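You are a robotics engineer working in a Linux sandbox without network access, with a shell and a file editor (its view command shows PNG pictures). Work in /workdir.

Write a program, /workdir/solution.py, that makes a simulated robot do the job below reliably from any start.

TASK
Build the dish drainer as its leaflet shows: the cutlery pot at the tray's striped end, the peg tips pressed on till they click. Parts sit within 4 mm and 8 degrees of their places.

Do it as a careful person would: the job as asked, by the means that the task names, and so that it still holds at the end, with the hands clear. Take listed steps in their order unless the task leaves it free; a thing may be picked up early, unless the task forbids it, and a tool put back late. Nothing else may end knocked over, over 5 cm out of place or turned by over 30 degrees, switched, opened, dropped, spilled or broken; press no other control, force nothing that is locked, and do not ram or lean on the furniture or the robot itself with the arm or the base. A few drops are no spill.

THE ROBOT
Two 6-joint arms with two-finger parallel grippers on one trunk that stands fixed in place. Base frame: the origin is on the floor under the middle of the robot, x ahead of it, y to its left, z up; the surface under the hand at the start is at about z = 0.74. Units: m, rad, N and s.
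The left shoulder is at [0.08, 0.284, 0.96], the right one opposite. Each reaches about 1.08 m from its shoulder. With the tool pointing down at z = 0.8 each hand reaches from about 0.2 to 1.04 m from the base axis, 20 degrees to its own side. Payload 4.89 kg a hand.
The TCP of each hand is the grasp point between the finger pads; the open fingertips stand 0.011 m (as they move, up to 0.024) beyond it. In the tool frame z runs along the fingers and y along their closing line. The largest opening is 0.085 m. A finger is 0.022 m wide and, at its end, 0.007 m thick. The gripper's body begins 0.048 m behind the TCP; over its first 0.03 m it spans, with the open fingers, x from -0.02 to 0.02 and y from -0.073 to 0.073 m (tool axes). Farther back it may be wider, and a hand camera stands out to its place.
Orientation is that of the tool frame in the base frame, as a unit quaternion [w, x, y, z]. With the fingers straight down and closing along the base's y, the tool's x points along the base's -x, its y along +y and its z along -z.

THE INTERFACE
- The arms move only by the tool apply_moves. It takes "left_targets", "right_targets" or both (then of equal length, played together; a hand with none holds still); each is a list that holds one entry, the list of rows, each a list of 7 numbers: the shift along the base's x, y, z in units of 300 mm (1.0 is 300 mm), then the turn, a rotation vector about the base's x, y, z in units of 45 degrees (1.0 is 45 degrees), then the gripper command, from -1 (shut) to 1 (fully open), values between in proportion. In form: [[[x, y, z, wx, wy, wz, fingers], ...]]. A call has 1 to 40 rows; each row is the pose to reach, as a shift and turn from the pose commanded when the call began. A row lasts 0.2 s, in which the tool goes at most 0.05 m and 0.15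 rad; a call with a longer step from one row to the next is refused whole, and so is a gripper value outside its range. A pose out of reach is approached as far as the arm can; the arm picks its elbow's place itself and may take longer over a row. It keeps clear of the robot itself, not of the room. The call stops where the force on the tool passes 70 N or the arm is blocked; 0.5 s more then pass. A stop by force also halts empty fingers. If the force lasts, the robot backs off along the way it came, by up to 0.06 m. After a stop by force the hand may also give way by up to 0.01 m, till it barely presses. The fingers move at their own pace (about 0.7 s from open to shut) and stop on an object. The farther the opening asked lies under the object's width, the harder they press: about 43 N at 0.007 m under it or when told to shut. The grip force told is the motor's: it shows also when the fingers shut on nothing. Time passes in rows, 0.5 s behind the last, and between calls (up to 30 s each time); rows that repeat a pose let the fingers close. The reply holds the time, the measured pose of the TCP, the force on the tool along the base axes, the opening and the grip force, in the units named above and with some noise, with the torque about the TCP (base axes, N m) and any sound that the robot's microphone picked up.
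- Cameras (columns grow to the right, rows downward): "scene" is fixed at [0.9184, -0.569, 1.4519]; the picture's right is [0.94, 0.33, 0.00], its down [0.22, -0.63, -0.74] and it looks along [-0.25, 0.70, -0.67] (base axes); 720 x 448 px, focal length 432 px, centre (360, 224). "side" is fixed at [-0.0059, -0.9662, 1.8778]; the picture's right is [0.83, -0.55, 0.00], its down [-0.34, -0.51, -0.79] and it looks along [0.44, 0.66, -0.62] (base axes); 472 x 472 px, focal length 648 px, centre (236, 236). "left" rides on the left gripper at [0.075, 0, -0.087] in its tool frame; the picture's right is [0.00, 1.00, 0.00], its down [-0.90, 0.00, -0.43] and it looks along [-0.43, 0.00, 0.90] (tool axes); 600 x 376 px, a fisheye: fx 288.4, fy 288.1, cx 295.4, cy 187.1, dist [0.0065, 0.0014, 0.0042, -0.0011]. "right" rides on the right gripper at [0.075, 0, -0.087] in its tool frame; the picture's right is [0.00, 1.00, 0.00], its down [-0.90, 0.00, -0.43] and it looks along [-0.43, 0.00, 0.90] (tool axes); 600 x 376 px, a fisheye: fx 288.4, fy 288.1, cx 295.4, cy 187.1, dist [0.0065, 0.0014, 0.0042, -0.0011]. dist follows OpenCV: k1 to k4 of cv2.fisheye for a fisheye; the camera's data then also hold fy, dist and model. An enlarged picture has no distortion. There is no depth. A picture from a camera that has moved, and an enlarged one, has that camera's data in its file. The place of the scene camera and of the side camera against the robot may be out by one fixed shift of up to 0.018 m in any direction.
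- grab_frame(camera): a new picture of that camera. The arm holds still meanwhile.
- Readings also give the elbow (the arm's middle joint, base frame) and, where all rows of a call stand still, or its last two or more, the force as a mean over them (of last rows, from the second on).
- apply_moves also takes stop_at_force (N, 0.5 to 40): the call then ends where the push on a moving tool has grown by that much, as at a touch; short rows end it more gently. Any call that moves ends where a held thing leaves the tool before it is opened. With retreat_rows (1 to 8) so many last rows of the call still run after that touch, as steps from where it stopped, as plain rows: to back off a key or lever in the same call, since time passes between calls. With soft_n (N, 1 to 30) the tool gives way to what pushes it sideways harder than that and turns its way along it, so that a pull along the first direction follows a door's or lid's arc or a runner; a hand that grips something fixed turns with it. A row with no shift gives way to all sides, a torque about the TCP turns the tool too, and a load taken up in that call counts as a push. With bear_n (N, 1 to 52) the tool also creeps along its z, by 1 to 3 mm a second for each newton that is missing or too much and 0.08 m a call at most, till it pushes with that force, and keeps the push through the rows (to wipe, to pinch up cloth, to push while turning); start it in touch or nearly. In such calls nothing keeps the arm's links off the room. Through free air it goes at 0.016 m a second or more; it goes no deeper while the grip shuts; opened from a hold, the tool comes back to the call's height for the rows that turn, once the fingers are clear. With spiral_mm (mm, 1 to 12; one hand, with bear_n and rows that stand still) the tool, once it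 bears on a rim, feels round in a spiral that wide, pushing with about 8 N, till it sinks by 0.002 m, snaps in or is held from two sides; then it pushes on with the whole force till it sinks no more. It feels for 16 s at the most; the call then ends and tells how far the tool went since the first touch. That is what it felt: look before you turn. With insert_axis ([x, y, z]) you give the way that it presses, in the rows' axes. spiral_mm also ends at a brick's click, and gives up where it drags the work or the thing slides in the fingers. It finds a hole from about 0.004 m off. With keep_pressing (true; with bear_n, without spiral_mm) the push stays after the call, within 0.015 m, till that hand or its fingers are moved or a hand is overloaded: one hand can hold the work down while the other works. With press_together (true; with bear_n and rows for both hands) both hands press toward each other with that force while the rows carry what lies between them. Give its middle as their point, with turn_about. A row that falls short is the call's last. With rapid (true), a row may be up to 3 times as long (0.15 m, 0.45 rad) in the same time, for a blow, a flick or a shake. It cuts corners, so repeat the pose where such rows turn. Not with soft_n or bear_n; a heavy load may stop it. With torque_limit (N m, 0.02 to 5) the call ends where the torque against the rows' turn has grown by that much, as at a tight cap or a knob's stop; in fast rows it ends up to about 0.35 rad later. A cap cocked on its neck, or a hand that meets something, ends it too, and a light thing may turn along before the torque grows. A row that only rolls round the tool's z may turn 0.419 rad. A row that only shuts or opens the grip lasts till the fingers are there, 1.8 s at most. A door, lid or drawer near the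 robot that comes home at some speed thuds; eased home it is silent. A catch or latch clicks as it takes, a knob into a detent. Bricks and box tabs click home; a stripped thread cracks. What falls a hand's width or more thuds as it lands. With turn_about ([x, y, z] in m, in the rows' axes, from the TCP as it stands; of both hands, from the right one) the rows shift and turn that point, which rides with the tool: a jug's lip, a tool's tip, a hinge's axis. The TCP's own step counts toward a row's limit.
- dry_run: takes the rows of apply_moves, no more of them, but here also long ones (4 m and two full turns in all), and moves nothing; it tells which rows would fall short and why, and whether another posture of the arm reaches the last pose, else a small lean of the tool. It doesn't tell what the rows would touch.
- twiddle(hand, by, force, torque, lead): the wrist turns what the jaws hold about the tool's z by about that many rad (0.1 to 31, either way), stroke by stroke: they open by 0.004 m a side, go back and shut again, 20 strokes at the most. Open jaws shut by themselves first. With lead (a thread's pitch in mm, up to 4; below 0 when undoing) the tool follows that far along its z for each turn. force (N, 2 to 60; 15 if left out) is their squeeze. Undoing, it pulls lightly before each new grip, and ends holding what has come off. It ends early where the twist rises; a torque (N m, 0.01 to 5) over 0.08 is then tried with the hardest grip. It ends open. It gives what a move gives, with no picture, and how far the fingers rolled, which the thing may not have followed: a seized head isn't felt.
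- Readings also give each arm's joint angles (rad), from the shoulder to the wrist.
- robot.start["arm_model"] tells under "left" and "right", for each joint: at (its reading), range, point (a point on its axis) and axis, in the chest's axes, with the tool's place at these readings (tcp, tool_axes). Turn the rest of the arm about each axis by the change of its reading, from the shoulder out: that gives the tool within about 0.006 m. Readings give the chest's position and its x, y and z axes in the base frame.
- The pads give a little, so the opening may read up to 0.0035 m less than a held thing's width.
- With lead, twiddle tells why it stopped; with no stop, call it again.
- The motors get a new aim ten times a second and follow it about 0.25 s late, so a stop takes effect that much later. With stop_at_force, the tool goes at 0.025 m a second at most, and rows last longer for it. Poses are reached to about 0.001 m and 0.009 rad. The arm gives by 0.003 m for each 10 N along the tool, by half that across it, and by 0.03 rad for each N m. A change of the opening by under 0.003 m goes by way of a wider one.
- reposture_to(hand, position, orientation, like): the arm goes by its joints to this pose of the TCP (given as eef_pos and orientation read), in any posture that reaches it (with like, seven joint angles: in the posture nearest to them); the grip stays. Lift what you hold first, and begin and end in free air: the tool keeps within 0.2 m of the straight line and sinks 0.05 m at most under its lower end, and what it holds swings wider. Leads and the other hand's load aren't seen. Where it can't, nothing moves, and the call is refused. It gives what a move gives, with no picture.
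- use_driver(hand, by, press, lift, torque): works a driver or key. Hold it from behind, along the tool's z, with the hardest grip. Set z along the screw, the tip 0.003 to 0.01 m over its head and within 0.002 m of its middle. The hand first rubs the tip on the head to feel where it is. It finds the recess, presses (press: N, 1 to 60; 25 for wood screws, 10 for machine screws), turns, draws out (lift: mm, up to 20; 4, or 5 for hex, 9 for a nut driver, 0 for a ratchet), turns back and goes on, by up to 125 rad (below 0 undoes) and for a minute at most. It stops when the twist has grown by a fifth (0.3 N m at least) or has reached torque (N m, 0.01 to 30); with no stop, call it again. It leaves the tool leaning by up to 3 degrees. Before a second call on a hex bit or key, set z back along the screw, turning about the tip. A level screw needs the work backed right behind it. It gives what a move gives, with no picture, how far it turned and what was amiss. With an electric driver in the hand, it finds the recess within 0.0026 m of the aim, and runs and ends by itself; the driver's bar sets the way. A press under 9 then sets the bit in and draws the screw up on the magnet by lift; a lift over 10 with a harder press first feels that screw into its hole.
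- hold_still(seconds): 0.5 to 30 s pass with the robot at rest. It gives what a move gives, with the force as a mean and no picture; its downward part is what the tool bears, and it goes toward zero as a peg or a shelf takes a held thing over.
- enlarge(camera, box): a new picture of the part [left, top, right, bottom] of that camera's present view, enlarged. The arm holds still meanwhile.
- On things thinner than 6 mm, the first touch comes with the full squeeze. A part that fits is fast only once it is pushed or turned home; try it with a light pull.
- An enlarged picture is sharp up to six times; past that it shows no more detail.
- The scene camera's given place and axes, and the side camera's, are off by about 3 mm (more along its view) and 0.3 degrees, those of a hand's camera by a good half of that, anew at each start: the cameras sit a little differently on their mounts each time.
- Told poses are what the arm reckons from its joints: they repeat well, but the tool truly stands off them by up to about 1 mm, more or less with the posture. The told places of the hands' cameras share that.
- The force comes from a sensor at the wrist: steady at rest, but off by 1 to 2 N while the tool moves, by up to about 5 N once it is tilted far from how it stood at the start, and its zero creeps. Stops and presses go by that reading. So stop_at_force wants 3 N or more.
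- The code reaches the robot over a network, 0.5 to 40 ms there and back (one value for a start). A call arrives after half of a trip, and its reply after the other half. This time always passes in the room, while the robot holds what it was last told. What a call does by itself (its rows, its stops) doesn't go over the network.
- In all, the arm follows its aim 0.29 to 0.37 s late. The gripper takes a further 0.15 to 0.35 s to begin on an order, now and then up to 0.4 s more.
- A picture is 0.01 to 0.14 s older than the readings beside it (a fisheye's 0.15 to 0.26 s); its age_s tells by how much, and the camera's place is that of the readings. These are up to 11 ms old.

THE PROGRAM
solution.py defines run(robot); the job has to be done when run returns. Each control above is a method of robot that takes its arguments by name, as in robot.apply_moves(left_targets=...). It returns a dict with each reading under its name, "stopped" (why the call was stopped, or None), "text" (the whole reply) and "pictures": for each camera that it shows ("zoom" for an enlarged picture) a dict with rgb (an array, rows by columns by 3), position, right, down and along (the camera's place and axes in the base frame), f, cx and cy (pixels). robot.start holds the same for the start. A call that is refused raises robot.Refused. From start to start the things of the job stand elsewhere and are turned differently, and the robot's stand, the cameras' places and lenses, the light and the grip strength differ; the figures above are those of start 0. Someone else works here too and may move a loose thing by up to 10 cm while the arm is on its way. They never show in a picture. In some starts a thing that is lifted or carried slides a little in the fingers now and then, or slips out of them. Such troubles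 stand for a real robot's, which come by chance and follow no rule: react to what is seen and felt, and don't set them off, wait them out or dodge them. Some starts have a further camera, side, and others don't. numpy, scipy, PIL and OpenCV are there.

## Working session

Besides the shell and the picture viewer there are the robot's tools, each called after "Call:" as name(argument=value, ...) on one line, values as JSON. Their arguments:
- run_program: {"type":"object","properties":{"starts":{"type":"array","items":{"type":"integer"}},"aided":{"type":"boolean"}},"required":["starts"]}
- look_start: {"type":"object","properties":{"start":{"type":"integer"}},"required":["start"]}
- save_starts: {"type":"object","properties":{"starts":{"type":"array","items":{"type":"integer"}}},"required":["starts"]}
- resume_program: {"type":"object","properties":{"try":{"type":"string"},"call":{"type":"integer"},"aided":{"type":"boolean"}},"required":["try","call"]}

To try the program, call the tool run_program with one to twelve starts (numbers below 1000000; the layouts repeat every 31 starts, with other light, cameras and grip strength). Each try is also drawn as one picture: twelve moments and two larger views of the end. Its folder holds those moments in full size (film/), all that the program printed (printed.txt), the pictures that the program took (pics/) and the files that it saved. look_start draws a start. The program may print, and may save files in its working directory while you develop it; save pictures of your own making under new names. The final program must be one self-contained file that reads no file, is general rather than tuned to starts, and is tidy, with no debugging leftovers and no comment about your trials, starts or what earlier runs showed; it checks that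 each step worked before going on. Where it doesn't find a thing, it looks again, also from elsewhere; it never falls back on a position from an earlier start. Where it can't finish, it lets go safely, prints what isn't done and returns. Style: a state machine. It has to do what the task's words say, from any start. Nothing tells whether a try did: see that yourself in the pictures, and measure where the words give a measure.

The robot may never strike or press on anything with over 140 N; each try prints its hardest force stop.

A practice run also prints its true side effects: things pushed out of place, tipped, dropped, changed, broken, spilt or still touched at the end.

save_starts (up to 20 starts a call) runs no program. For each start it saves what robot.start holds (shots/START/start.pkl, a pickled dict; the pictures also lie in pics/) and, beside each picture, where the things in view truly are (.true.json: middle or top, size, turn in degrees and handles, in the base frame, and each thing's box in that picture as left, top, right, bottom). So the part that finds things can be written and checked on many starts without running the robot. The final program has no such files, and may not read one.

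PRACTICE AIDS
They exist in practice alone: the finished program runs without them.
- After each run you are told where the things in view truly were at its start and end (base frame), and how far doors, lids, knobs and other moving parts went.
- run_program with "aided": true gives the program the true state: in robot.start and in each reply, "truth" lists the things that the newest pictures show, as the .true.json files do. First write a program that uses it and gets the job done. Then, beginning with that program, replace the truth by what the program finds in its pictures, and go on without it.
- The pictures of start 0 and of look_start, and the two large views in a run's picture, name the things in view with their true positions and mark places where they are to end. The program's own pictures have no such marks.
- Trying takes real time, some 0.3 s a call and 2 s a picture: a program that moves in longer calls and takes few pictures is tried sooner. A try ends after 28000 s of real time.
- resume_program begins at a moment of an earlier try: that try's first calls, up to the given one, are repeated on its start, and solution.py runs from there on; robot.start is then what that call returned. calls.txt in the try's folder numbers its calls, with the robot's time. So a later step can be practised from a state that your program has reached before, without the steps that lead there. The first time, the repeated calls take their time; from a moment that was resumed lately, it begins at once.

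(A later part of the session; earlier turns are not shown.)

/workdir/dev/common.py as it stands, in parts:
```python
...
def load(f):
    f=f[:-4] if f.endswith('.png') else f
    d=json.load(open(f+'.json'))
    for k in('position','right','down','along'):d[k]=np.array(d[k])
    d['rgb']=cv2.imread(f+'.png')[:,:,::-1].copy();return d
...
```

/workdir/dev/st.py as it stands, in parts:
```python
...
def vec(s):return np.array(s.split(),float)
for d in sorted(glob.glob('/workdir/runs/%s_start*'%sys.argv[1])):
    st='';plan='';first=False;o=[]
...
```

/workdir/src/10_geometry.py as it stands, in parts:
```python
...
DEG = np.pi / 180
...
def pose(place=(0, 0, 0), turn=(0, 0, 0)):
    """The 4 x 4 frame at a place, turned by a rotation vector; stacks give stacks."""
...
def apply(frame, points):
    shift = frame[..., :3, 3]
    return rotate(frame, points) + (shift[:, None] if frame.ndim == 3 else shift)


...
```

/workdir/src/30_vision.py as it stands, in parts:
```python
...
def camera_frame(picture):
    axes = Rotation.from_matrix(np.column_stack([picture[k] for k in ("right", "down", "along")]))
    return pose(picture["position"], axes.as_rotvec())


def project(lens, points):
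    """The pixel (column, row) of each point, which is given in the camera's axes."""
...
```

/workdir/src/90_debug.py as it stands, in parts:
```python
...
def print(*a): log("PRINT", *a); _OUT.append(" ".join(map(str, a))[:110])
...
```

Call:
run_program(starts=[77,78,79,80,81,82,83,84,85,86,87,88], aided=false)

```text
start 77: the program ran to its end; ended at 786 s after 436 calls; force stops 0; side effects: none; picture: runs/019_start77/film.png
truly, at the start (base frame, m): enamel drainer tray middle [0.785, 0.051, 0.747], turned -96.0 degrees; notched bearer middle [0.557, 0.223, 0.754], turned 74.0 degrees; drilled rail middle [0.538, 0.022, 0.753], turned -135.0 degrees; notched bearer middle [0.762, 0.471, 0.754], turned -66.0 degrees; drilled rail middle [0.658, 0.359, 0.753], turned -9.0 degrees; short peg middle [0.652, -0.158, 0.784], turned -90.0 degrees; short peg middle [0.652, -0.206, 0.784], turned -90.0 degrees; short peg middle [0.702, -0.158, 0.784], turned -90.0 degrees; short peg middle [0.702, -0.206, 0.784], turned -90.0 degrees; short peg middle [0.752, -0.158, 0.784], turned -90.0 degrees; short peg middle [0.752, -0.206, 0.784], turned -90.0 degrees; long peg middle [0.802, -0.158, 0.806], turned -90.0 degrees; long peg middle [0.802, -0.206, 0.806], turned -90.0 degrees; cutlery pot middle [0.807, -0.309, 0.782], turned 73.0 degrees; pot divider middle [0.857, -0.182, 0.793], turned -90.0 degrees; peg tip middle [0.581, -0.176, 0.749], turned 57.0 degrees
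truly, at the end (base frame, m): enamel drainer tray middle [0.592, 0.051, 0.747], turned -94.0 degrees; notched bearer middle [0.6, 0.156, 0.758], turned 86.0 degrees; drilled rail middle [0.543, 0.055, 0.769], turned -94.0 degrees; notched bearer middle [0.586, -0.053, 0.758], turned -94.0 degrees; drilled rail middle [0.642, 0.048, 0.769], turned -94.0 degrees; short peg middle [0.545, 0.085, 0.806], turned -75.0 degrees; short peg middle [0.645, 0.078, 0.806], turned -73.0 degrees; short peg middle [0.548, 0.13, 0.806], turned -60.0 degrees; short peg middle [0.647, 0.123, 0.806], turned -60.0 degrees; short peg middle [0.55, 0.175, 0.806], turned -59.0 degrees; short peg middle [0.65, 0.168, 0.806], turned -61.0 degrees; long peg middle [0.54, 0.009, 0.828], turned -75.0 degrees; long peg middle [0.64, 0.003, 0.828], turned -60.0 degrees; cutlery pot middle [0.588, -0.024, 0.824], turned -93.0 degrees; pot divider middle [0.587, -0.04, 0.837], turned -93.0 degrees; peg tip middle [0.54, 0.009, 0.889], turned 72.0 degrees
Setback in check: the tray is not where it should be.
The drainer is built.

start 78: the program ran to its end; ended at 630 s after 384 calls; force stops 0; side effects: none; picture: runs/019_start78/film.png
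truly, at the start (base frame, m): enamel drainer tray middle [0.68, 0.13, 0.747], turned -161.0 degrees; notched bearer middle [0.782, 0.509, 0.754], turned -82.0 degrees; drilled rail middle [0.687, 0.361, 0.753], turned -1.0 degrees; notched bearer middle [0.587, 0.536, 0.754], turned 136.0 degrees; drilled rail middle [0.674, 0.305, 0.753], turned -2.0 degrees; short peg middle [0.652, -0.058, 0.784], turned -90.0 degrees; short peg middle [0.652, -0.106, 0.784], turned -90.0 degrees; short peg middle [0.702, -0.058, 0.784], turned -90.0 degrees; short peg middle [0.702, -0.106, 0.784], turned -90.0 degrees; short peg middle [0.752, -0.058, 0.784], turned -90.0 degrees; short peg middle [0.752, -0.106, 0.784], turned -90.0 degrees; long peg middle [0.802, -0.058, 0.806], turned -90.0 degrees; long peg middle [0.802, -0.106, 0.806], turned -90.0 degrees; cutlery pot middle [0.731, -0.226, 0.782], turned 113.0 degrees; pot divider middle [0.857, -0.082, 0.793], turned -90.0 degrees; peg tip middle [0.509, -0.052, 0.749], turned -158.0 degrees
truly, at the end (base frame, m): enamel drainer tray middle [0.54, 0.099, 0.747], turned -160.0 degrees; notched bearer middle [0.442, 0.063, 0.758], turned -160.0 degrees; drilled rail middle [0.558, 0.051, 0.769], turned -160.0 degrees; notched bearer middle [0.64, 0.134, 0.758], turned 20.0 degrees; drilled rail middle [0.524, 0.146, 0.769], turned -160.0 degrees; short peg middle [0.552, 0.156, 0.806], turned -60.0 degrees; short peg middle [0.586, 0.061, 0.806], turned -76.0 degrees; short peg middle [0.595, 0.17, 0.806], turned -60.0 degrees; short peg middle [0.629, 0.076, 0.806], turned -75.0 degrees; short peg middle [0.637, 0.185, 0.806], turned -75.0 degrees; short peg middle [0.671, 0.091, 0.806], turned -74.0 degrees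; long peg middle [0.482, 0.13, 0.828], turned -60.0 degrees; long peg middle [0.516, 0.036, 0.828], turned -72.0 degrees; cutlery pot middle [0.471, 0.074, 0.824], turned -160.0 degrees; pot divider middle [0.455, 0.068, 0.837], turned -160.0 degrees; peg tip middle [0.482, 0.13, 0.889], turned -173.0 degrees
The drainer is built.

start 79: the program ran to its end; ended at 658 s after 387 calls; force stops 0; side effects: none; picture: runs/019_start79/film.png
truly, at the start (base frame, m): enamel drainer tray middle [0.881, 0.032, 0.747], turned -143.0 degrees; notched bearer middle [0.749, 0.439, 0.754], turned 106.0 degrees; drilled rail middle [0.871, 0.238, 0.753], turned 0.0 degrees; notched bearer middle [0.762, 0.521, 0.754], turned 84.0 degrees; drilled rail middle [0.797, 0.328, 0.753], turned 173.0 degrees; short peg middle [0.752, -0.158, 0.784], turned -90.0 degrees; short peg middle [0.752, -0.206, 0.784], turned -90.0 degrees; short peg middle [0.802, -0.158, 0.784], turned -90.0 degrees; short peg middle [0.802, -0.206, 0.784], turned -90.0 degrees; short peg middle [0.852, -0.158, 0.784], turned -90.0 degrees; short peg middle [0.852, -0.206, 0.784], turned -90.0 degrees; long peg middle [0.902, -0.158, 0.806], turned -90.0 degrees; long peg middle [0.902, -0.206, 0.806], turned -90.0 degrees; cutlery pot middle [0.93, -0.319, 0.782], turned 1.0 degrees; pot divider middle [0.957, -0.182, 0.793], turned -90.0 degrees; peg tip middle [0.621, -0.104, 0.749], turned -58.0 degrees
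truly, at the end (base frame, m): enamel drainer tray middle [0.741, 0.03, 0.747], turned -144.0 degrees; notched bearer middle [0.827, 0.091, 0.758], turned -144.0 degrees; drilled rail middle [0.771, -0.011, 0.769], turned -144.0 degrees; notched bearer middle [0.657, -0.033, 0.758], turned 36.0 degrees; drilled rail middle [0.713, 0.069, 0.769], turned -144.0 degrees; short peg middle [0.737, 0.087, 0.806], turned -75.0 degrees; short peg middle [0.796, 0.006, 0.806], turned -75.0 degrees; short peg middle [0.773, 0.114, 0.806], turned -75.0 degrees; short peg middle [0.832, 0.033, 0.806], turned -75.0 degrees; short peg middle [0.809, 0.14, 0.806], turned -76.0 degrees; short peg middle [0.868, 0.059, 0.806], turned -75.0 degrees; long peg middle [0.676, 0.042, 0.828], turned -75.0 degrees; long peg middle [0.735, -0.038, 0.828], turned -101.0 degrees; cutlery pot middle [0.681, -0.017, 0.824], turned -144.0 degrees; pot divider middle [0.668, -0.026, 0.837], turned -144.0 degrees; peg tip middle [0.676, 0.042, 0.889], turned -58.0 degrees
The drainer is built.

start 80: the program ran to its end; ended at 673 s after 405 calls; force stops 0; side effects: none; picture: runs/019_start80/film.png
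truly, at the start (base frame, m): enamel drainer tray middle [0.804, 0.112, 0.747], turned -21.0 degrees; notched bearer middle [0.922, 0.475, 0.754], turned -94.0 degrees; drilled rail middle [0.76, 0.371, 0.753], turned -6.0 degrees; notched bearer middle [0.71, 0.55, 0.754], turned 53.0 degrees; drilled rail middle [0.784, 0.302, 0.753], turned 176.0 degrees; short peg middle [0.702, -0.058, 0.784], turned -90.0 degrees; short peg middle [0.702, -0.106, 0.784], turned -90.0 degrees; short peg middle [0.752, -0.058, 0.784], turned -90.0 degrees; short peg middle [0.752, -0.106, 0.784], turned -90.0 degrees; short peg middle [0.802, -0.058, 0.784], turned -90.0 degrees; short peg middle [0.802, -0.106, 0.784], turned -90.0 degrees; long peg middle [0.852, -0.058, 0.806], turned -90.0 degrees; long peg middle [0.852, -0.106, 0.806], turned -90.0 degrees; cutlery pot middle [0.939, -0.199, 0.782], turned -111.0 degrees; pot divider middle [0.907, -0.082, 0.793], turned -90.0 degrees; peg tip middle [0.598, -0.104, 0.749], turned 59.0 degrees
truly, at the end (base frame, m): enamel drainer tray middle [0.622, 0.111, 0.747], turned -22.0 degrees; notched bearer middle [0.72, 0.071, 0.758], turned -22.0 degrees; drilled rail middle [0.605, 0.064, 0.769], turned -22.0 degrees; notched bearer middle [0.526, 0.15, 0.758], turned 158.0 degrees; drilled rail middle [0.642, 0.157, 0.769], turned -22.0 degrees; short peg middle [0.576, 0.075, 0.806], turned -75.0 degrees; short peg middle [0.614, 0.168, 0.806], turned -75.0 degrees; short peg middle [0.535, 0.092, 0.806], turned -76.0 degrees; short peg middle [0.572, 0.185, 0.806], turned -60.0 degrees; short peg middle [0.494, 0.109, 0.806], turned -59.0 degrees; short peg middle [0.531, 0.202, 0.806], turned -60.0 degrees;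 long peg middle [0.646, 0.047, 0.828], turned -75.0 degrees; long peg middle [0.684, 0.14, 0.828], turned -75.0 degrees; cutlery pot middle [0.694, 0.082, 0.824], turned -22.0 degrees; pot divider middle [0.71, 0.076, 0.837], turned 158.0 degrees; peg tip middle [0.646, 0.047, 0.889], turned 73.0 degrees
The drainer is built.

start 81: the program ran to its end; ended at 696 s after 403 calls; force stops 0; side effects: none; picture: runs/019_start81/film.png
truly, at the start (base frame, m): enamel drainer tray middle [0.81, 0.145, 0.747], turned -85.0 degrees; notched bearer middle [0.756, 0.449, 0.754], turned -93.0 degrees; drilled rail middle [0.958, 0.102, 0.753], turned 85.0 degrees; notched bearer middle [0.822, 0.531, 0.754], turned -80.0 degrees; drilled rail middle [0.799, 0.344, 0.753], turned -3.0 degrees; short peg middle [0.702, -0.108, 0.784], turned -90.0 degrees; short peg middle [0.702, -0.156, 0.784], turned -90.0 degrees; short peg middle [0.752, -0.108, 0.784], turned -90.0 degrees; short peg middle [0.752, -0.156, 0.784], turned -90.0 degrees; short peg middle [0.802, -0.108, 0.784], turned -90.0 degrees; short peg middle [0.802, -0.156, 0.784], turned -90.0 degrees; long peg middle [0.852, -0.108, 0.806], turned -90.0 degrees; long peg middle [0.852, -0.156, 0.806], turned -90.0 degrees; cutlery pot middle [0.799, -0.276, 0.782], turned -174.0 degrees; pot divider middle [0.907, -0.132, 0.793], turned -90.0 degrees; peg tip middle [0.608, -0.167, 0.749], turned 31.0 degrees
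truly, at the end (base frame, m): enamel drainer tray middle [0.592, 0.074, 0.747], turned -85.0 degrees; notched bearer middle [0.584, 0.178, 0.758], turned -85.0 degrees; drilled rail middle [0.642, 0.079, 0.769], turned -85.0 degrees; notched bearer middle [0.601, -0.031, 0.758], turned 95.0 degrees; drilled rail middle [0.542, 0.07, 0.769], turned -85.0 degrees; short peg middle [0.54, 0.1, 0.806], turned -60.0 degrees; short peg middle [0.639, 0.109, 0.806], turned -60.0 degrees; short peg middle [0.536, 0.145, 0.806], turned -60.0 degrees; short peg middle [0.636, 0.153, 0.806], turned -75.0 degrees; short peg middle [0.532, 0.19, 0.806], turned -60.0 degrees; short peg middle [0.632, 0.198, 0.806], turned -60.0 degrees; long peg middle [0.546, 0.025, 0.828], turned -75.0 degrees; long peg middle [0.646, 0.034, 0.828], turned -75.0 degrees; cutlery pot middle [0.599, 0.0, 0.824], turned -85.0 degrees; pot divider middle [0.6, -0.016, 0.837], turned -85.0 degrees; peg tip middle [0.546, 0.025, 0.889], turned 46.0 degrees
The drainer is built.

start 82: the program ran to its end; ended at 621 s after 386 calls; force stops 0; side effects: none; picture: runs/019_start82/film.png
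truly, at the start (base frame, m): enamel drainer tray middle [0.681, 0.031, 0.747], turned -169.0 degrees; notched bearer middle [0.5, 0.536, 0.754], turned -76.0 degrees; drilled rail middle [0.504, 0.273, 0.753], turned 3.0 degrees; notched bearer middle [0.695, 0.42, 0.754], turned -101.0 degrees; drilled rail middle [0.563, 0.199, 0.753], turned -177.0 degrees; short peg middle [0.552, -0.158, 0.784], turned -90.0 degrees; short peg middle [0.552, -0.206, 0.784], turned -90.0 degrees; short peg middle [0.602, -0.158, 0.784], turned -90.0 degrees; short peg middle [0.602, -0.206, 0.784], turned -90.0 degrees; short peg middle [0.652, -0.158, 0.784], turned -90.0 degrees; short peg middle [0.652, -0.206, 0.784], turned -90.0 degrees; long peg middle [0.702, -0.158, 0.806], turned -90.0 degrees; long peg middle [0.702, -0.206, 0.806], turned -90.0 degrees; cutlery pot middle [0.759, -0.303, 0.782], turned 60.0 degrees; pot divider middle [0.757, -0.182, 0.793], turned -90.0 degrees; peg tip middle [0.478, -0.252, 0.749], turned -2.0 degrees
truly, at the end (base frame, m): enamel drainer tray middle [0.622, 0.014, 0.747], turned -169.0 degrees; notched bearer middle [0.726, 0.034, 0.758], turned -169.0 degrees; drilled rail middle [0.632, -0.036, 0.769], turned -169.0 degrees; notched bearer middle [0.52, -0.007, 0.758], turned -169.0 degrees; drilled rail middle [0.614, 0.062, 0.769], turned -169.0 degrees; short peg middle [0.643, 0.068, 0.806], turned -75.0 degrees; short peg middle [0.661, -0.031, 0.806], turned -90.0 degrees; short peg middle [0.687, 0.076, 0.806], turned -75.0 degrees; short peg middle [0.706, -0.021, 0.806], turned -90.0 degrees; short peg middle [0.731, 0.086, 0.806], turned -75.0 degrees; short peg middle [0.75, -0.013, 0.806], turned -90.0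 degrees; long peg middle [0.569, 0.053, 0.828], turned -75.0 degrees; long peg middle [0.588, -0.045, 0.828], turned -60.0 degrees; cutlery pot middle [0.548, -0.002, 0.824], turned -169.0 degrees; pot divider middle [0.532, -0.004, 0.837], turned -169.0 degrees; peg tip middle [0.569, 0.053, 0.889], turned 28.0 degrees
The drainer is built.

start 83: the program ran to its end; ended at 723 s after 419 calls; force stops 0; side effects: none; picture: runs/019_start83/film.png
truly, at the start (base frame, m): enamel drainer tray middle [0.793, 0.065, 0.747], turned -82.0 degrees; notched bearer middle [0.865, 0.375, 0.754], turned 74.0 degrees; drilled rail middle [0.78, 0.273, 0.753], turned -1.0 degrees; notched bearer middle [0.555, 0.354, 0.754], turned -2.0 degrees; drilled rail middle [0.574, 0.091, 0.753], turned -87.0 degrees; short peg middle [0.652, -0.158, 0.784], turned -90.0 degrees; short peg middle [0.652, -0.206, 0.784], turned -90.0 degrees; short peg middle [0.702, -0.158, 0.784], turned -90.0 degrees; short peg middle [0.702, -0.206, 0.784], turned -90.0 degrees; short peg middle [0.752, -0.158, 0.784], turned -90.0 degrees; short peg middle [0.752, -0.206, 0.784], turned -90.0 degrees; long peg middle [0.802, -0.158, 0.806], turned -90.0 degrees; long peg middle [0.802, -0.206, 0.806], turned -90.0 degrees; cutlery pot middle [0.977, -0.349, 0.782], turned -97.0 degrees; pot divider middle [0.857, -0.182, 0.793], turned -90.0 degrees; peg tip middle [0.726, -0.337, 0.749], turned -81.0 degrees
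truly, at the end (base frame, m): enamel drainer tray middle [0.616, 0.056, 0.747], turned -81.0 degrees; notched bearer middle [0.634, -0.047, 0.758], turned 99.0 degrees; drilled rail middle [0.666, 0.065, 0.769], turned -80.0 degrees; notched bearer middle [0.599, 0.16, 0.758], turned -81.0 degrees; drilled rail middle [0.567, 0.049, 0.769], turned -80.0 degrees; short peg middle [0.562, 0.078, 0.806], turned -60.0 degrees; short peg middle [0.661, 0.094, 0.806], turned -60.0 degrees; short peg middle [0.554, 0.123, 0.806], turned -75.0 degrees; short peg middle [0.653, 0.139, 0.806], turned -60.0 degrees; short peg middle [0.546, 0.167, 0.806], turned -60.0 degrees; short peg middle [0.646, 0.184, 0.806], turned -60.0 degrees; long peg middle [0.575, 0.004, 0.828], turned -75.0 degrees; long peg middle [0.674, 0.021, 0.828], turned -60.0 degrees; cutlery pot middle [0.63, -0.018, 0.824], turned -80.0 degrees; pot divider middle [0.633, -0.034, 0.837], turned -80.0 degrees; peg tip middle [0.674, 0.021, 0.889], turned -51.0 degrees
Setback in approach: the tip is not where it should be.
The drainer is built.

start 84: the program ran to its end; ended at 645 s after 384 calls; force stops 0; side effects: none; picture: runs/019_start84/film.png
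truly, at the start (base frame, m): enamel drainer tray middle [0.811, 0.051, 0.747], turned -88.0 degrees; notched bearer middle [0.902, 0.314, 0.754], turned 96.0 degrees; drilled rail middle [0.767, 0.243, 0.753], turned 2.0 degrees; notched bearer middle [0.798, 0.481, 0.754], turned -92.0 degrees; drilled rail middle [0.623, 0.319, 0.753], turned 179.0 degrees; short peg middle [0.652, -0.158, 0.784], turned -90.0 degrees; short peg middle [0.652, -0.206, 0.784], turned -90.0 degrees; short peg middle [0.702, -0.158, 0.784], turned -90.0 degrees; short peg middle [0.702, -0.206, 0.784], turned -90.0 degrees; short peg middle [0.752, -0.158, 0.784], turned -90.0 degrees; short peg middle [0.752, -0.206, 0.784], turned -90.0 degrees; long peg middle [0.802, -0.158, 0.806], turned -90.0 degrees; long peg middle [0.802, -0.206, 0.806], turned -90.0 degrees; cutlery pot middle [0.821, -0.302, 0.782], turned -100.0 degrees; pot divider middle [0.857, -0.182, 0.793], turned -90.0 degrees; peg tip middle [0.622, -0.292, 0.749], turned 174.0 degrees
truly, at the end (base frame, m): enamel drainer tray middle [0.612, 0.042, 0.747], turned -87.0 degrees; notched bearer middle [0.607, 0.146, 0.758], turned 93.0 degrees; drilled rail middle [0.662, 0.044, 0.769], turned -87.0 degrees; notched bearer middle [0.616, -0.064, 0.758], turned 93.0 degrees; drilled rail middle [0.562, 0.039, 0.769], turned -88.0 degrees; short peg middle [0.56, 0.069, 0.806], turned -60.0 degrees; short peg middle [0.661, 0.073, 0.806], turned -61.0 degrees; short peg middle [0.558, 0.114, 0.806], turned -75.0 degrees; short peg middle [0.659, 0.119, 0.806], turned -60.0 degrees; short peg middle [0.557, 0.159, 0.806], turned -60.0 degrees; short peg middle [0.656, 0.163, 0.806], turned -34.0 degrees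; long peg middle [0.563, -0.007, 0.828], turned -76.0 degrees; long peg middle [0.664, -0.001, 0.828], turned -60.0 degrees; cutlery pot middle [0.615, -0.034, 0.824], turned -87.0 degrees; pot divider middle [0.617, -0.05, 0.837], turned -87.0 degrees; peg tip middle [0.563, -0.007, 0.889], turned -156.0 degrees
The drainer is built.

start 85: the program ran to its end; ended at 636 s after 387 calls; force stops 0; side effects: none; picture: runs/019_start85/film.png
truly, at the start (base frame, m): enamel drainer tray middle [0.69, 0.077, 0.747], turned -93.0 degrees; notched bearer middle [0.593, 0.517, 0.754], turned -95.0 degrees; drilled rail middle [0.626, 0.276, 0.753], turned -178.0 degrees; notched bearer middle [0.672, 0.426, 0.754], turned -75.0 degrees; drilled rail middle [0.75, 0.342, 0.753], turned -178.0 degrees; short peg middle [0.552, -0.158, 0.784], turned -90.0 degrees; short peg middle [0.552, -0.206, 0.784], turned -90.0 degrees; short peg middle [0.602, -0.158, 0.784], turned -90.0 degrees; short peg middle [0.602, -0.206, 0.784], turned -90.0 degrees; short peg middle [0.652, -0.158, 0.784], turned -90.0 degrees; short peg middle [0.652, -0.206, 0.784], turned -90.0 degrees; long peg middle [0.702, -0.158, 0.806], turned -90.0 degrees; long peg middle [0.702, -0.206, 0.806], turned -90.0 degrees; cutlery pot middle [0.867, -0.294, 0.782], turned -99.0 degrees; pot divider middle [0.757, -0.182, 0.793], turned -90.0 degrees; peg tip middle [0.656, -0.301, 0.749], turned -85.0 degrees
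truly, at the end (base frame, m): enamel drainer tray middle [0.61, 0.047, 0.747], turned -93.0 degrees; notched bearer middle [0.606, -0.058, 0.758], turned 87.0 degrees; drilled rail middle [0.562, 0.05, 0.769], turned -93.0 degrees; notched bearer middle [0.617, 0.152, 0.758], turned -93.0 degrees; drilled rail middle [0.662, 0.044, 0.769], turned -93.0 degrees; short peg middle [0.564, 0.08, 0.806], turned -73.0 degrees; short peg middle [0.664, 0.075, 0.806], turned -75.0 degrees; short peg middle [0.566, 0.125, 0.806], turned -75.0 degrees; short peg middle [0.666, 0.12, 0.806], turned -76.0 degrees; short peg middle [0.568, 0.17, 0.806], turned -60.0 degrees; short peg middle [0.668, 0.164, 0.806], turned -75.0 degrees; long peg middle [0.56, 0.005, 0.828], turned -75.0 degrees; long peg middle [0.66, -0.001, 0.828], turned -81.0 degrees; cutlery pot middle [0.608, -0.028, 0.824], turned -93.0 degrees; pot divider middle [0.607, -0.044, 0.837], turned -93.0 degrees; peg tip middle [0.66, -0.001, 0.889], turned -56.0 degrees
The drainer is built.

start 86: the program ran to its end; ended at 653 s after 385 calls; force stops 0; side effects: none; picture: runs/019_start86/film.png
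truly, at the start (base frame, m): enamel drainer tray middle [0.658, 0.111, 0.747], turned -169.0 degrees; notched bearer middle [0.787, 0.461, 0.754], turned -93.0 degrees; drilled rail middle [0.677, 0.299, 0.753], turned -2.0 degrees; notched bearer middle [0.728, 0.555, 0.754], turned -90.0 degrees; drilled rail middle [0.779, 0.375, 0.753], turned -5.0 degrees; short peg middle [0.602, -0.108, 0.784], turned -90.0 degrees; short peg middle [0.602, -0.156, 0.784], turned -90.0 degrees; short peg middle [0.652, -0.108, 0.784], turned -90.0 degrees; short peg middle [0.652, -0.156, 0.784], turned -90.0 degrees; short peg middle [0.702, -0.108, 0.784], turned -90.0 degrees; short peg middle [0.702, -0.156, 0.784], turned -90.0 degrees; long peg middle [0.752, -0.108, 0.806], turned -90.0 degrees; long peg middle [0.752, -0.156, 0.806], turned -90.0 degrees; cutlery pot middle [0.748, -0.263, 0.782], turned -107.0 degrees; pot divider middle [0.807, -0.132, 0.793], turned -90.0 degrees; peg tip middle [0.537, -0.186, 0.749], turned -120.0 degrees
truly, at the end (base frame, m): enamel drainer tray middle [0.598, 0.042, 0.747], turned -168.0 degrees; notched bearer middle [0.701, 0.063, 0.758], turned -168.0 degrees; drilled rail middle [0.588, 0.091, 0.769], turned -168.0 degrees; notched bearer middle [0.495, 0.021, 0.758], turned -168.0 degrees; drilled rail middle [0.608, -0.007, 0.769], turned -168.0 degrees; short peg middle [0.617, 0.097, 0.806], turned -75.0 degrees; short peg middle [0.637, 0.0, 0.806], turned -75.0 degrees; short peg middle [0.661, 0.106, 0.806], turned -76.0 degrees; short peg middle [0.682, 0.009, 0.806], turned -75.0 degrees; short peg middle [0.705, 0.115, 0.806], turned -75.0 degrees; short peg middle [0.726, 0.017, 0.806], turned -75.0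 degrees; long peg middle [0.543, 0.082, 0.828], turned -75.0 degrees; long peg middle [0.564, -0.016, 0.828], turned -75.0 degrees; cutlery pot middle [0.524, 0.027, 0.824], turned -168.0 degrees; pot divider middle [0.509, 0.024, 0.837], turned -168.0 degrees; peg tip middle [0.564, -0.016, 0.889], turned -104.0 degrees
The drainer is built.

start 87: the program ran to its end; ended at 666 s after 400 calls; force stops 0; side effects: none; picture: runs/019_start87/film.png
truly, at the start (base frame, m): enamel drainer tray middle [0.884, 0.061, 0.747], turned -152.0 degrees; notched bearer middle [0.916, 0.4, 0.754], turned -85.0 degrees; drilled rail middle [0.904, 0.259, 0.753], turned 2.0 degrees; notched bearer middle [0.956, 0.489, 0.754], turned 115.0 degrees; drilled rail middle [0.93, 0.341, 0.753], turned -1.0 degrees; short peg middle [0.802, -0.158, 0.784], turned -90.0 degrees; short peg middle [0.802, -0.206, 0.784], turned -90.0 degrees; short peg middle [0.852, -0.158, 0.784], turned -90.0 degrees; short peg middle [0.852, -0.206, 0.784], turned -90.0 degrees; short peg middle [0.902, -0.158, 0.784], turned -90.0 degrees; short peg middle [0.902, -0.206, 0.784], turned -90.0 degrees; long peg middle [0.952, -0.158, 0.806], turned -90.0 degrees; long peg middle [0.952, -0.206, 0.806], turned -90.0 degrees; cutlery pot middle [0.94, -0.324, 0.782], turned -6.0 degrees; pot divider middle [1.007, -0.182, 0.793], turned -90.0 degrees; peg tip middle [0.689, -0.204, 0.749], turned -165.0 degrees
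truly, at the end (base frame, m): enamel drainer tray middle [0.684, -0.048, 0.747], turned -152.0 degrees; notched bearer middle [0.777, 0.002, 0.758], turned -152.0 degrees; drilled rail middle [0.66, -0.004, 0.769], turned -152.0 degrees; notched bearer middle [0.592, -0.097, 0.758], turned 28.0 degrees; drilled rail middle [0.708, -0.091, 0.769], turned -152.0 degrees; short peg middle [0.686, 0.011, 0.806], turned -75.0 degrees; short peg middle [0.734, -0.077, 0.806], turned -75.0 degrees; short peg middle [0.726, 0.032, 0.806], turned -75.0 degrees; short peg middle [0.774, -0.056, 0.806], turned -75.0 degrees; short peg middle [0.766, 0.053, 0.806], turned -75.0 degrees; short peg middle [0.815, -0.035, 0.806], turned -75.0 degrees; long peg middle [0.62, -0.025, 0.828], turned -75.0 degrees; long peg middle [0.669, -0.112, 0.828], turned -75.0 degrees; cutlery pot middle [0.617, -0.083, 0.824], turned -152.0 degrees; pot divider middle [0.604, -0.09, 0.837], turned -151.0 degrees; peg tip middle [0.62, -0.025, 0.889], turned -134.0 degrees
The drainer is built.

start 88: the program ran to its end; ended at 650 s after 387 calls; force stops 0; side effects: none; picture: runs/019_start88/film.png
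truly, at the start (base frame, m): enamel drainer tray middle [0.843, 0.039, 0.747], turned -98.0 degrees; notched bearer middle [0.69, 0.527, 0.754], turned -65.0 degrees; drilled rail middle [0.78, 0.24, 0.753], turned 4.0 degrees; notched bearer middle [0.73, 0.408, 0.754], turned -80.0 degrees; drilled rail middle [0.671, 0.333, 0.753], turned -8.0 degrees; short peg middle [0.702, -0.158, 0.784], turned -90.0 degrees; short peg middle [0.702, -0.206, 0.784], turned -90.0 degrees; short peg middle [0.752, -0.158, 0.784], turned -90.0 degrees; short peg middle [0.752, -0.206, 0.784], turned -90.0 degrees; short peg middle [0.802, -0.158, 0.784], turned -90.0 degrees; short peg middle [0.802, -0.206, 0.784], turned -90.0 degrees; long peg middle [0.852, -0.158, 0.806], turned -90.0 degrees; long peg middle [0.852, -0.206, 0.806], turned -90.0 degrees; cutlery pot middle [0.968, -0.316, 0.782], turned -125.0 degrees; pot divider middle [0.907, -0.182, 0.793], turned -90.0 degrees; peg tip middle [0.589, -0.209, 0.749], turned 138.0 degrees
truly, at the end (base frame, m): enamel drainer tray middle [0.604, 0.038, 0.747], turned -97.0 degrees; notched bearer middle [0.592, -0.066, 0.758], turned -97.0 degrees; drilled rail middle [0.654, 0.032, 0.769], turned -97.0 degrees; notched bearer middle [0.616, 0.142, 0.758], turned -97.0 degrees; drilled rail middle [0.555, 0.044, 0.769], turned -97.0 degrees; short peg middle [0.558, 0.073, 0.806], turned -75.0 degrees; short peg middle [0.658, 0.061, 0.806], turned -60.0 degrees; short peg middle [0.564, 0.118, 0.806], turned -75.0 degrees; short peg middle [0.663, 0.106, 0.806], turned -60.0 degrees; short peg middle [0.569, 0.163, 0.806], turned -60.0 degrees; short peg middle [0.668, 0.151, 0.806], turned -60.0 degrees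; long peg middle [0.55, -0.001, 0.828], turned -75.0 degrees; long peg middle [0.649, -0.013, 0.828], turned -60.0 degrees; cutlery pot middle [0.596, -0.037, 0.824], turned -97.0 degrees; pot divider middle [0.594, -0.053, 0.837], turned -97.0 degrees; peg tip middle [0.55, -0.001, 0.889], turned 152.0 degrees
The drainer is built.
```

```bash
cd /workdir; ls runs/019_start77 runs/019_start77/film; ls runs/019_start77/pics | wc -l; ls runs/019_start77/pics | tail -5; head -5 runs/019_start77/calls.txt | cut -c1-250; grep -c -i "snap\|click" runs/019_start*/calls.txt
```

```text
runs/019_start77:
calls.txt
film
film.png
pics
printed.txt
solution.py

runs/019_start77/film:
00_0s.png
01_31s.png
02_84s.png
03_110s.png
04_145s.png
05_180s.png
06_244s.png
07_303s.png
08_378s.png
09_472s.png
10_619s.png
11_786s.png
326
476_right.png
478_right.json
478_right.png
480_right.json
480_right.png
1 0.1 s grab_frame
2 0.1 s grab_frame
3 4.4 s apply_moves
4 6.4 s apply_moves
5 6.4 s enlarge
runs/019_start77/calls.txt:0
runs/019_start78/calls.txt:0
runs/019_start79/calls.txt:0
runs/019_start80/calls.txt:0
runs/019_start81/calls.txt:0
runs/019_start82/calls.txt:0
runs/019_start83/calls.txt:0
runs/019_start84/calls.txt:0
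runs/019_start85/calls.txt:0
runs/019_start86/calls.txt:0
runs/019_start87/calls.txt:0
runs/019_start88/calls.txt:0
```

View /workdir/runs/019_start77/film.png

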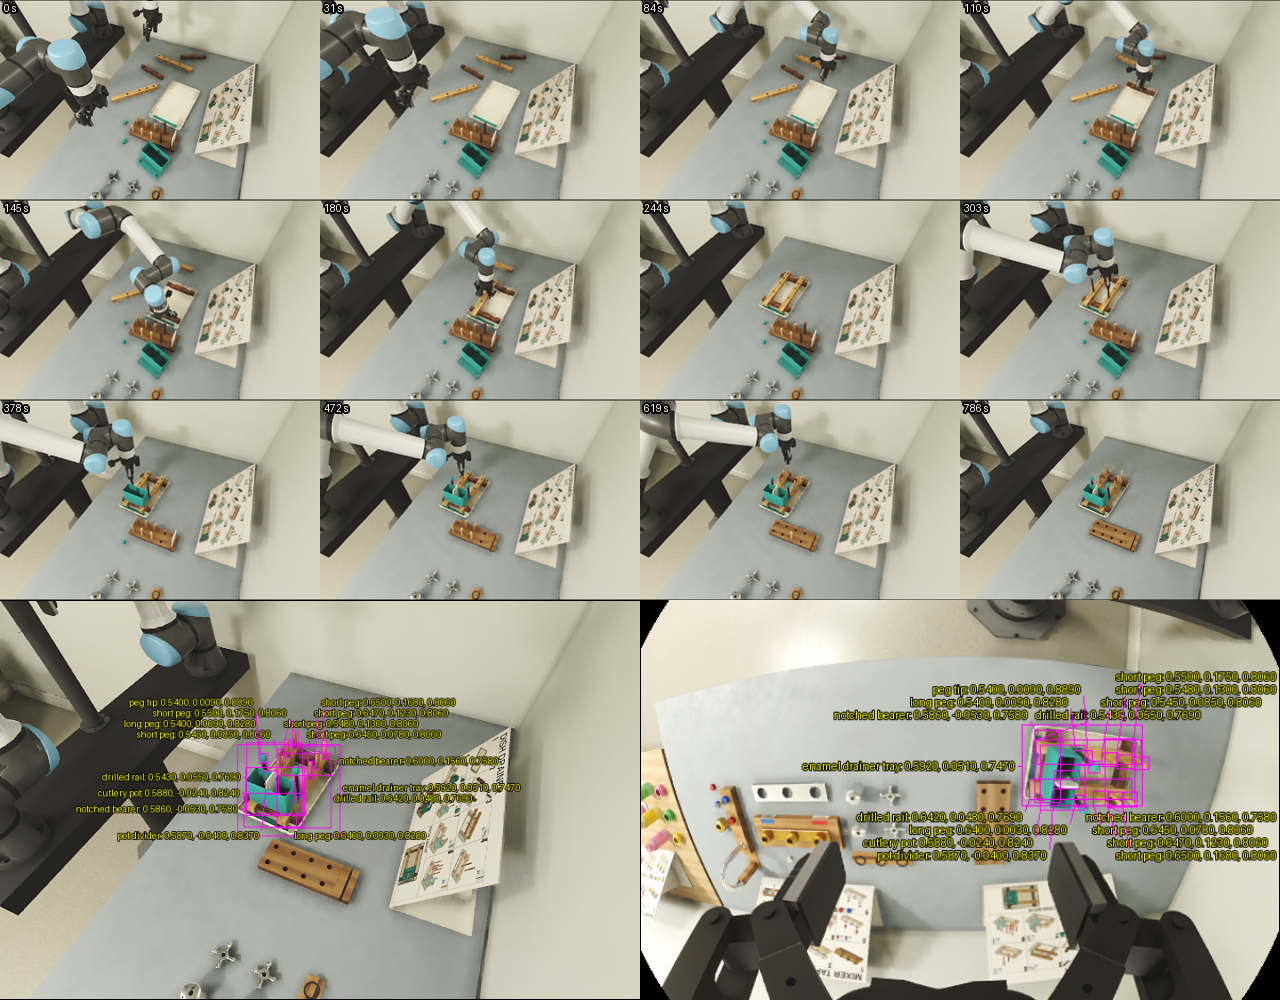

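```bash
cd /workdir/dev && cat > end019.txt <<'E'
77 592,51,-94 B 600,156,86 586,-53,-94 R 543,55,-94 642,48,-94 S 545,85 645,78 548,130 647,123 550,175 650,168 L 540,9 640,3 P 588,-24,-93 D 587,-40,-93 T 540,9
78 540,99,-160 B 442,63,-160 640,134,20 R 558,51,-160 524,146,-160 S 552,156 586,61 595,170 629,76 637,185 671,91 L 482,130 516,36 P 471,74,-160 D 455,68,-160 T 482,130
79 741,30,-144 B 827,91,-144 657,-33,36 R 771,-11,-144 713,69,-144 S 737,87 796,6 773,114 832,33 809,140 868,59 L 676,42 735,-38 P 681,-17,-144 D 668,-26,-144 T 676,42
80 622,111,-22 B 720,71,-22 526,150,158 R 605,64,-22 642,157,-22 S 576,75 614,168 535,92 572,185 494,109 531,202 L 646,47 684,140 P 694,82,-22 D 710,76,158 T 646,47
81 592,74,-85 B 584,178,-85 601,-31,95 R 642,79,-85 542,70,-85 S 540,100 639,109 536,145 636,153 532,190 632,198 L 546,25 646,34 P 599,0,-85 D 600,-16,-85 T 546,25
82 622,14,-169 B 726,34,-169 520,-7,-169 R 632,-36,-169 614,62,-169 S 643,68 661,-31 687,76 706,-21 731,86 750,-13 L 569,53 588,-45 P 548,-2,-169 D 532,-4,-169 T 569,53
83 616,56,-81 B 634,-47,99 599,160,-81 R 666,65,-80 567,49,-80 S 562,78 661,94 554,123 653,139 546,167 646,184 L 575,4 674,21 P 630,-18,-80 D 633,-34,-80 T 674,21
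84 612,42,-87 B 607,146,93 616,-64,93 R 662,44,-87 562,39,-88 S 560,69 661,73 558,114 659,119 557,159 656,163 L 563,-7 664,-1 P 615,-34,-87 D 617,-50,-87 T 563,-7
85 610,47,-93 B 606,-58,87 617,152,-93 R 562,50,-93 662,44,-93 S 564,80 664,75 566,125 666,120 568,170 668,164 L 560,5 660,-1 P 608,-28,-93 D 607,-44,-93 T 660,-1
86 598,42,-168 B 701,63,-168 495,21,-168 R 588,91,-168 608,-7,-168 S 617,97 637,0 661,106 682,9 705,115 726,17 L 543,82 564,-16 P 524,27,-168 D 509,24,-168 T 564,-16
87 684,-48,-152 B 777,2,-152 592,-97,28 R 660,-4,-152 708,-91,-152 S 686,11 734,-77 726,32 774,-56 766,53 815,-35 L 620,-25 669,-112 P 617,-83,-152 D 604,-90,-151 T 620,-25
88 604,38,-97 B 592,-66,-97 616,142,-97 R 654,32,-97 555,44,-97 S 558,73 658,61 564,118 663,106 569,163 668,151 L 550,-1 649,-13 P 596,-37,-97 D 594,-53,-97 T 550,-1
E
cat > endcheck.py <<'E'
import numpy as np,sys
N={'B':[(105,0),(-105,0)],'R':[(0,50),(0,-50)],'S':[(x,y) for x in(-30,-75,-120) for y in(50,-50)],'L':[(45,50),(45,-50)],'P':[(75.5,0)],'D':[(92,0)],'T':[(45,50),(45,-50)]}
for l in open(sys.argv[1]):
    w=l.split();tx,ty,ta=map(float,w[1].split(','));a=np.radians(ta);R=np.array([[np.cos(a),np.sin(a)],[-np.sin(a),np.cos(a)]]);e=[];t=[]
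    for x in w[2:]:
        if x in N:k=x;continue
        v=list(map(float,x.split(',')));p=R@(np.array(v[:2])-(tx,ty));e.append((min(np.linalg.norm(p-n) for n in N[k]),k))
        if len(v)>2:m=180 if k in'BD' else 360;t.append(abs((v[2]-ta+m/2)%m-m/2))
    print(w[0],'worst %.1f mm (%s)'%max(e),'turn %.0f deg'%max(t),len(e))
E
python endcheck.py end019.txt
cat > ends.py <<'E'
import sys,glob,cv2,numpy as np,json
from lib import *
ims=[];E={l.split()[0]:l.split() for l in open(sys.argv[2])}
for d in sorted(glob.glob('/workdir/runs/%s_start*'%sys.argv[1]),key=lambda d:int(d.split('start')[1])):
    s=d.split('start')[1];x,y,a=map(float,E[s][1].split(','));c=np.array([x/1000,y/1000,0.81])
    f=sorted(glob.glob(d+'/pics/*_right.png')+glob.glob(d+'/pics/*_left.png'))[-5:]
    st=apply(pose(c,a*DEG*Z),np.array([0.3,0,0]));f=min(f,key=lambda f:norm(np.array(json.load(open(f[:-3]+'json'))['position'])-st))
    j=json.load(open(f[:-3]+'json'));im=cv2.imread(f)
    u,v=project(j,apply(inv(camera_frame(j)),c));u=int(np.clip(u,150,450));v=int(np.clip(v,140,236))
    im=cv2.resize(im[v-140:v+140,u-150:u+150],None,fx=1.5,fy=1.5,interpolation=cv2.INTER_CUBIC);cv2.putText(im,s,(5,22),0,0.8,(255,0,255),2);ims.append(im)
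cv2.imwrite('/workdir/view/a.png',np.vstack([np.hstack(ims[i:i+4]) for i in range(0,12,4)]))
E
cat ../runs/019_start77/pics/480_right.json | head -c 500; python ends.py 019 end019.txt
```

```text
77 worst 1.6 mm (D) turn 1 deg 15
78 worst 2.4 mm (S) turn 0 deg 15
79 worst 2.8 mm (P) turn 0 deg 15
80 worst 2.8 mm (D) turn 0 deg 15
81 worst 1.7 mm (D) turn 0 deg 15
82 worst 1.9 mm (R) turn 0 deg 15
83 worst 2.7 mm (D) turn 1 deg 15
84 worst 2.0 mm (T) turn 1 deg 15
85 worst 2.6 mm (S) turn 0 deg 15
86 worst 1.5 mm (D) turn 0 deg 15
87 worst 1.8 mm (L) turn 1 deg 15
88 worst 1.3 mm (D) turn 0 deg 15
{"position": [0.4767, 0.1513, 1.0477], "right": [-0.0013, 1.0, -0.0001], "down": [0.9013, 0.0012, 0.4331], "along": [0.4331, 0.0005, -0.9013], "f": 288.4, "cx": 295.4, "cy": 187.1, "fy": 288.1, "dist": [0.0065, 0.0014, 0.0042, -0.0011], "model": "fisheye", "age_s": 0.245}
```

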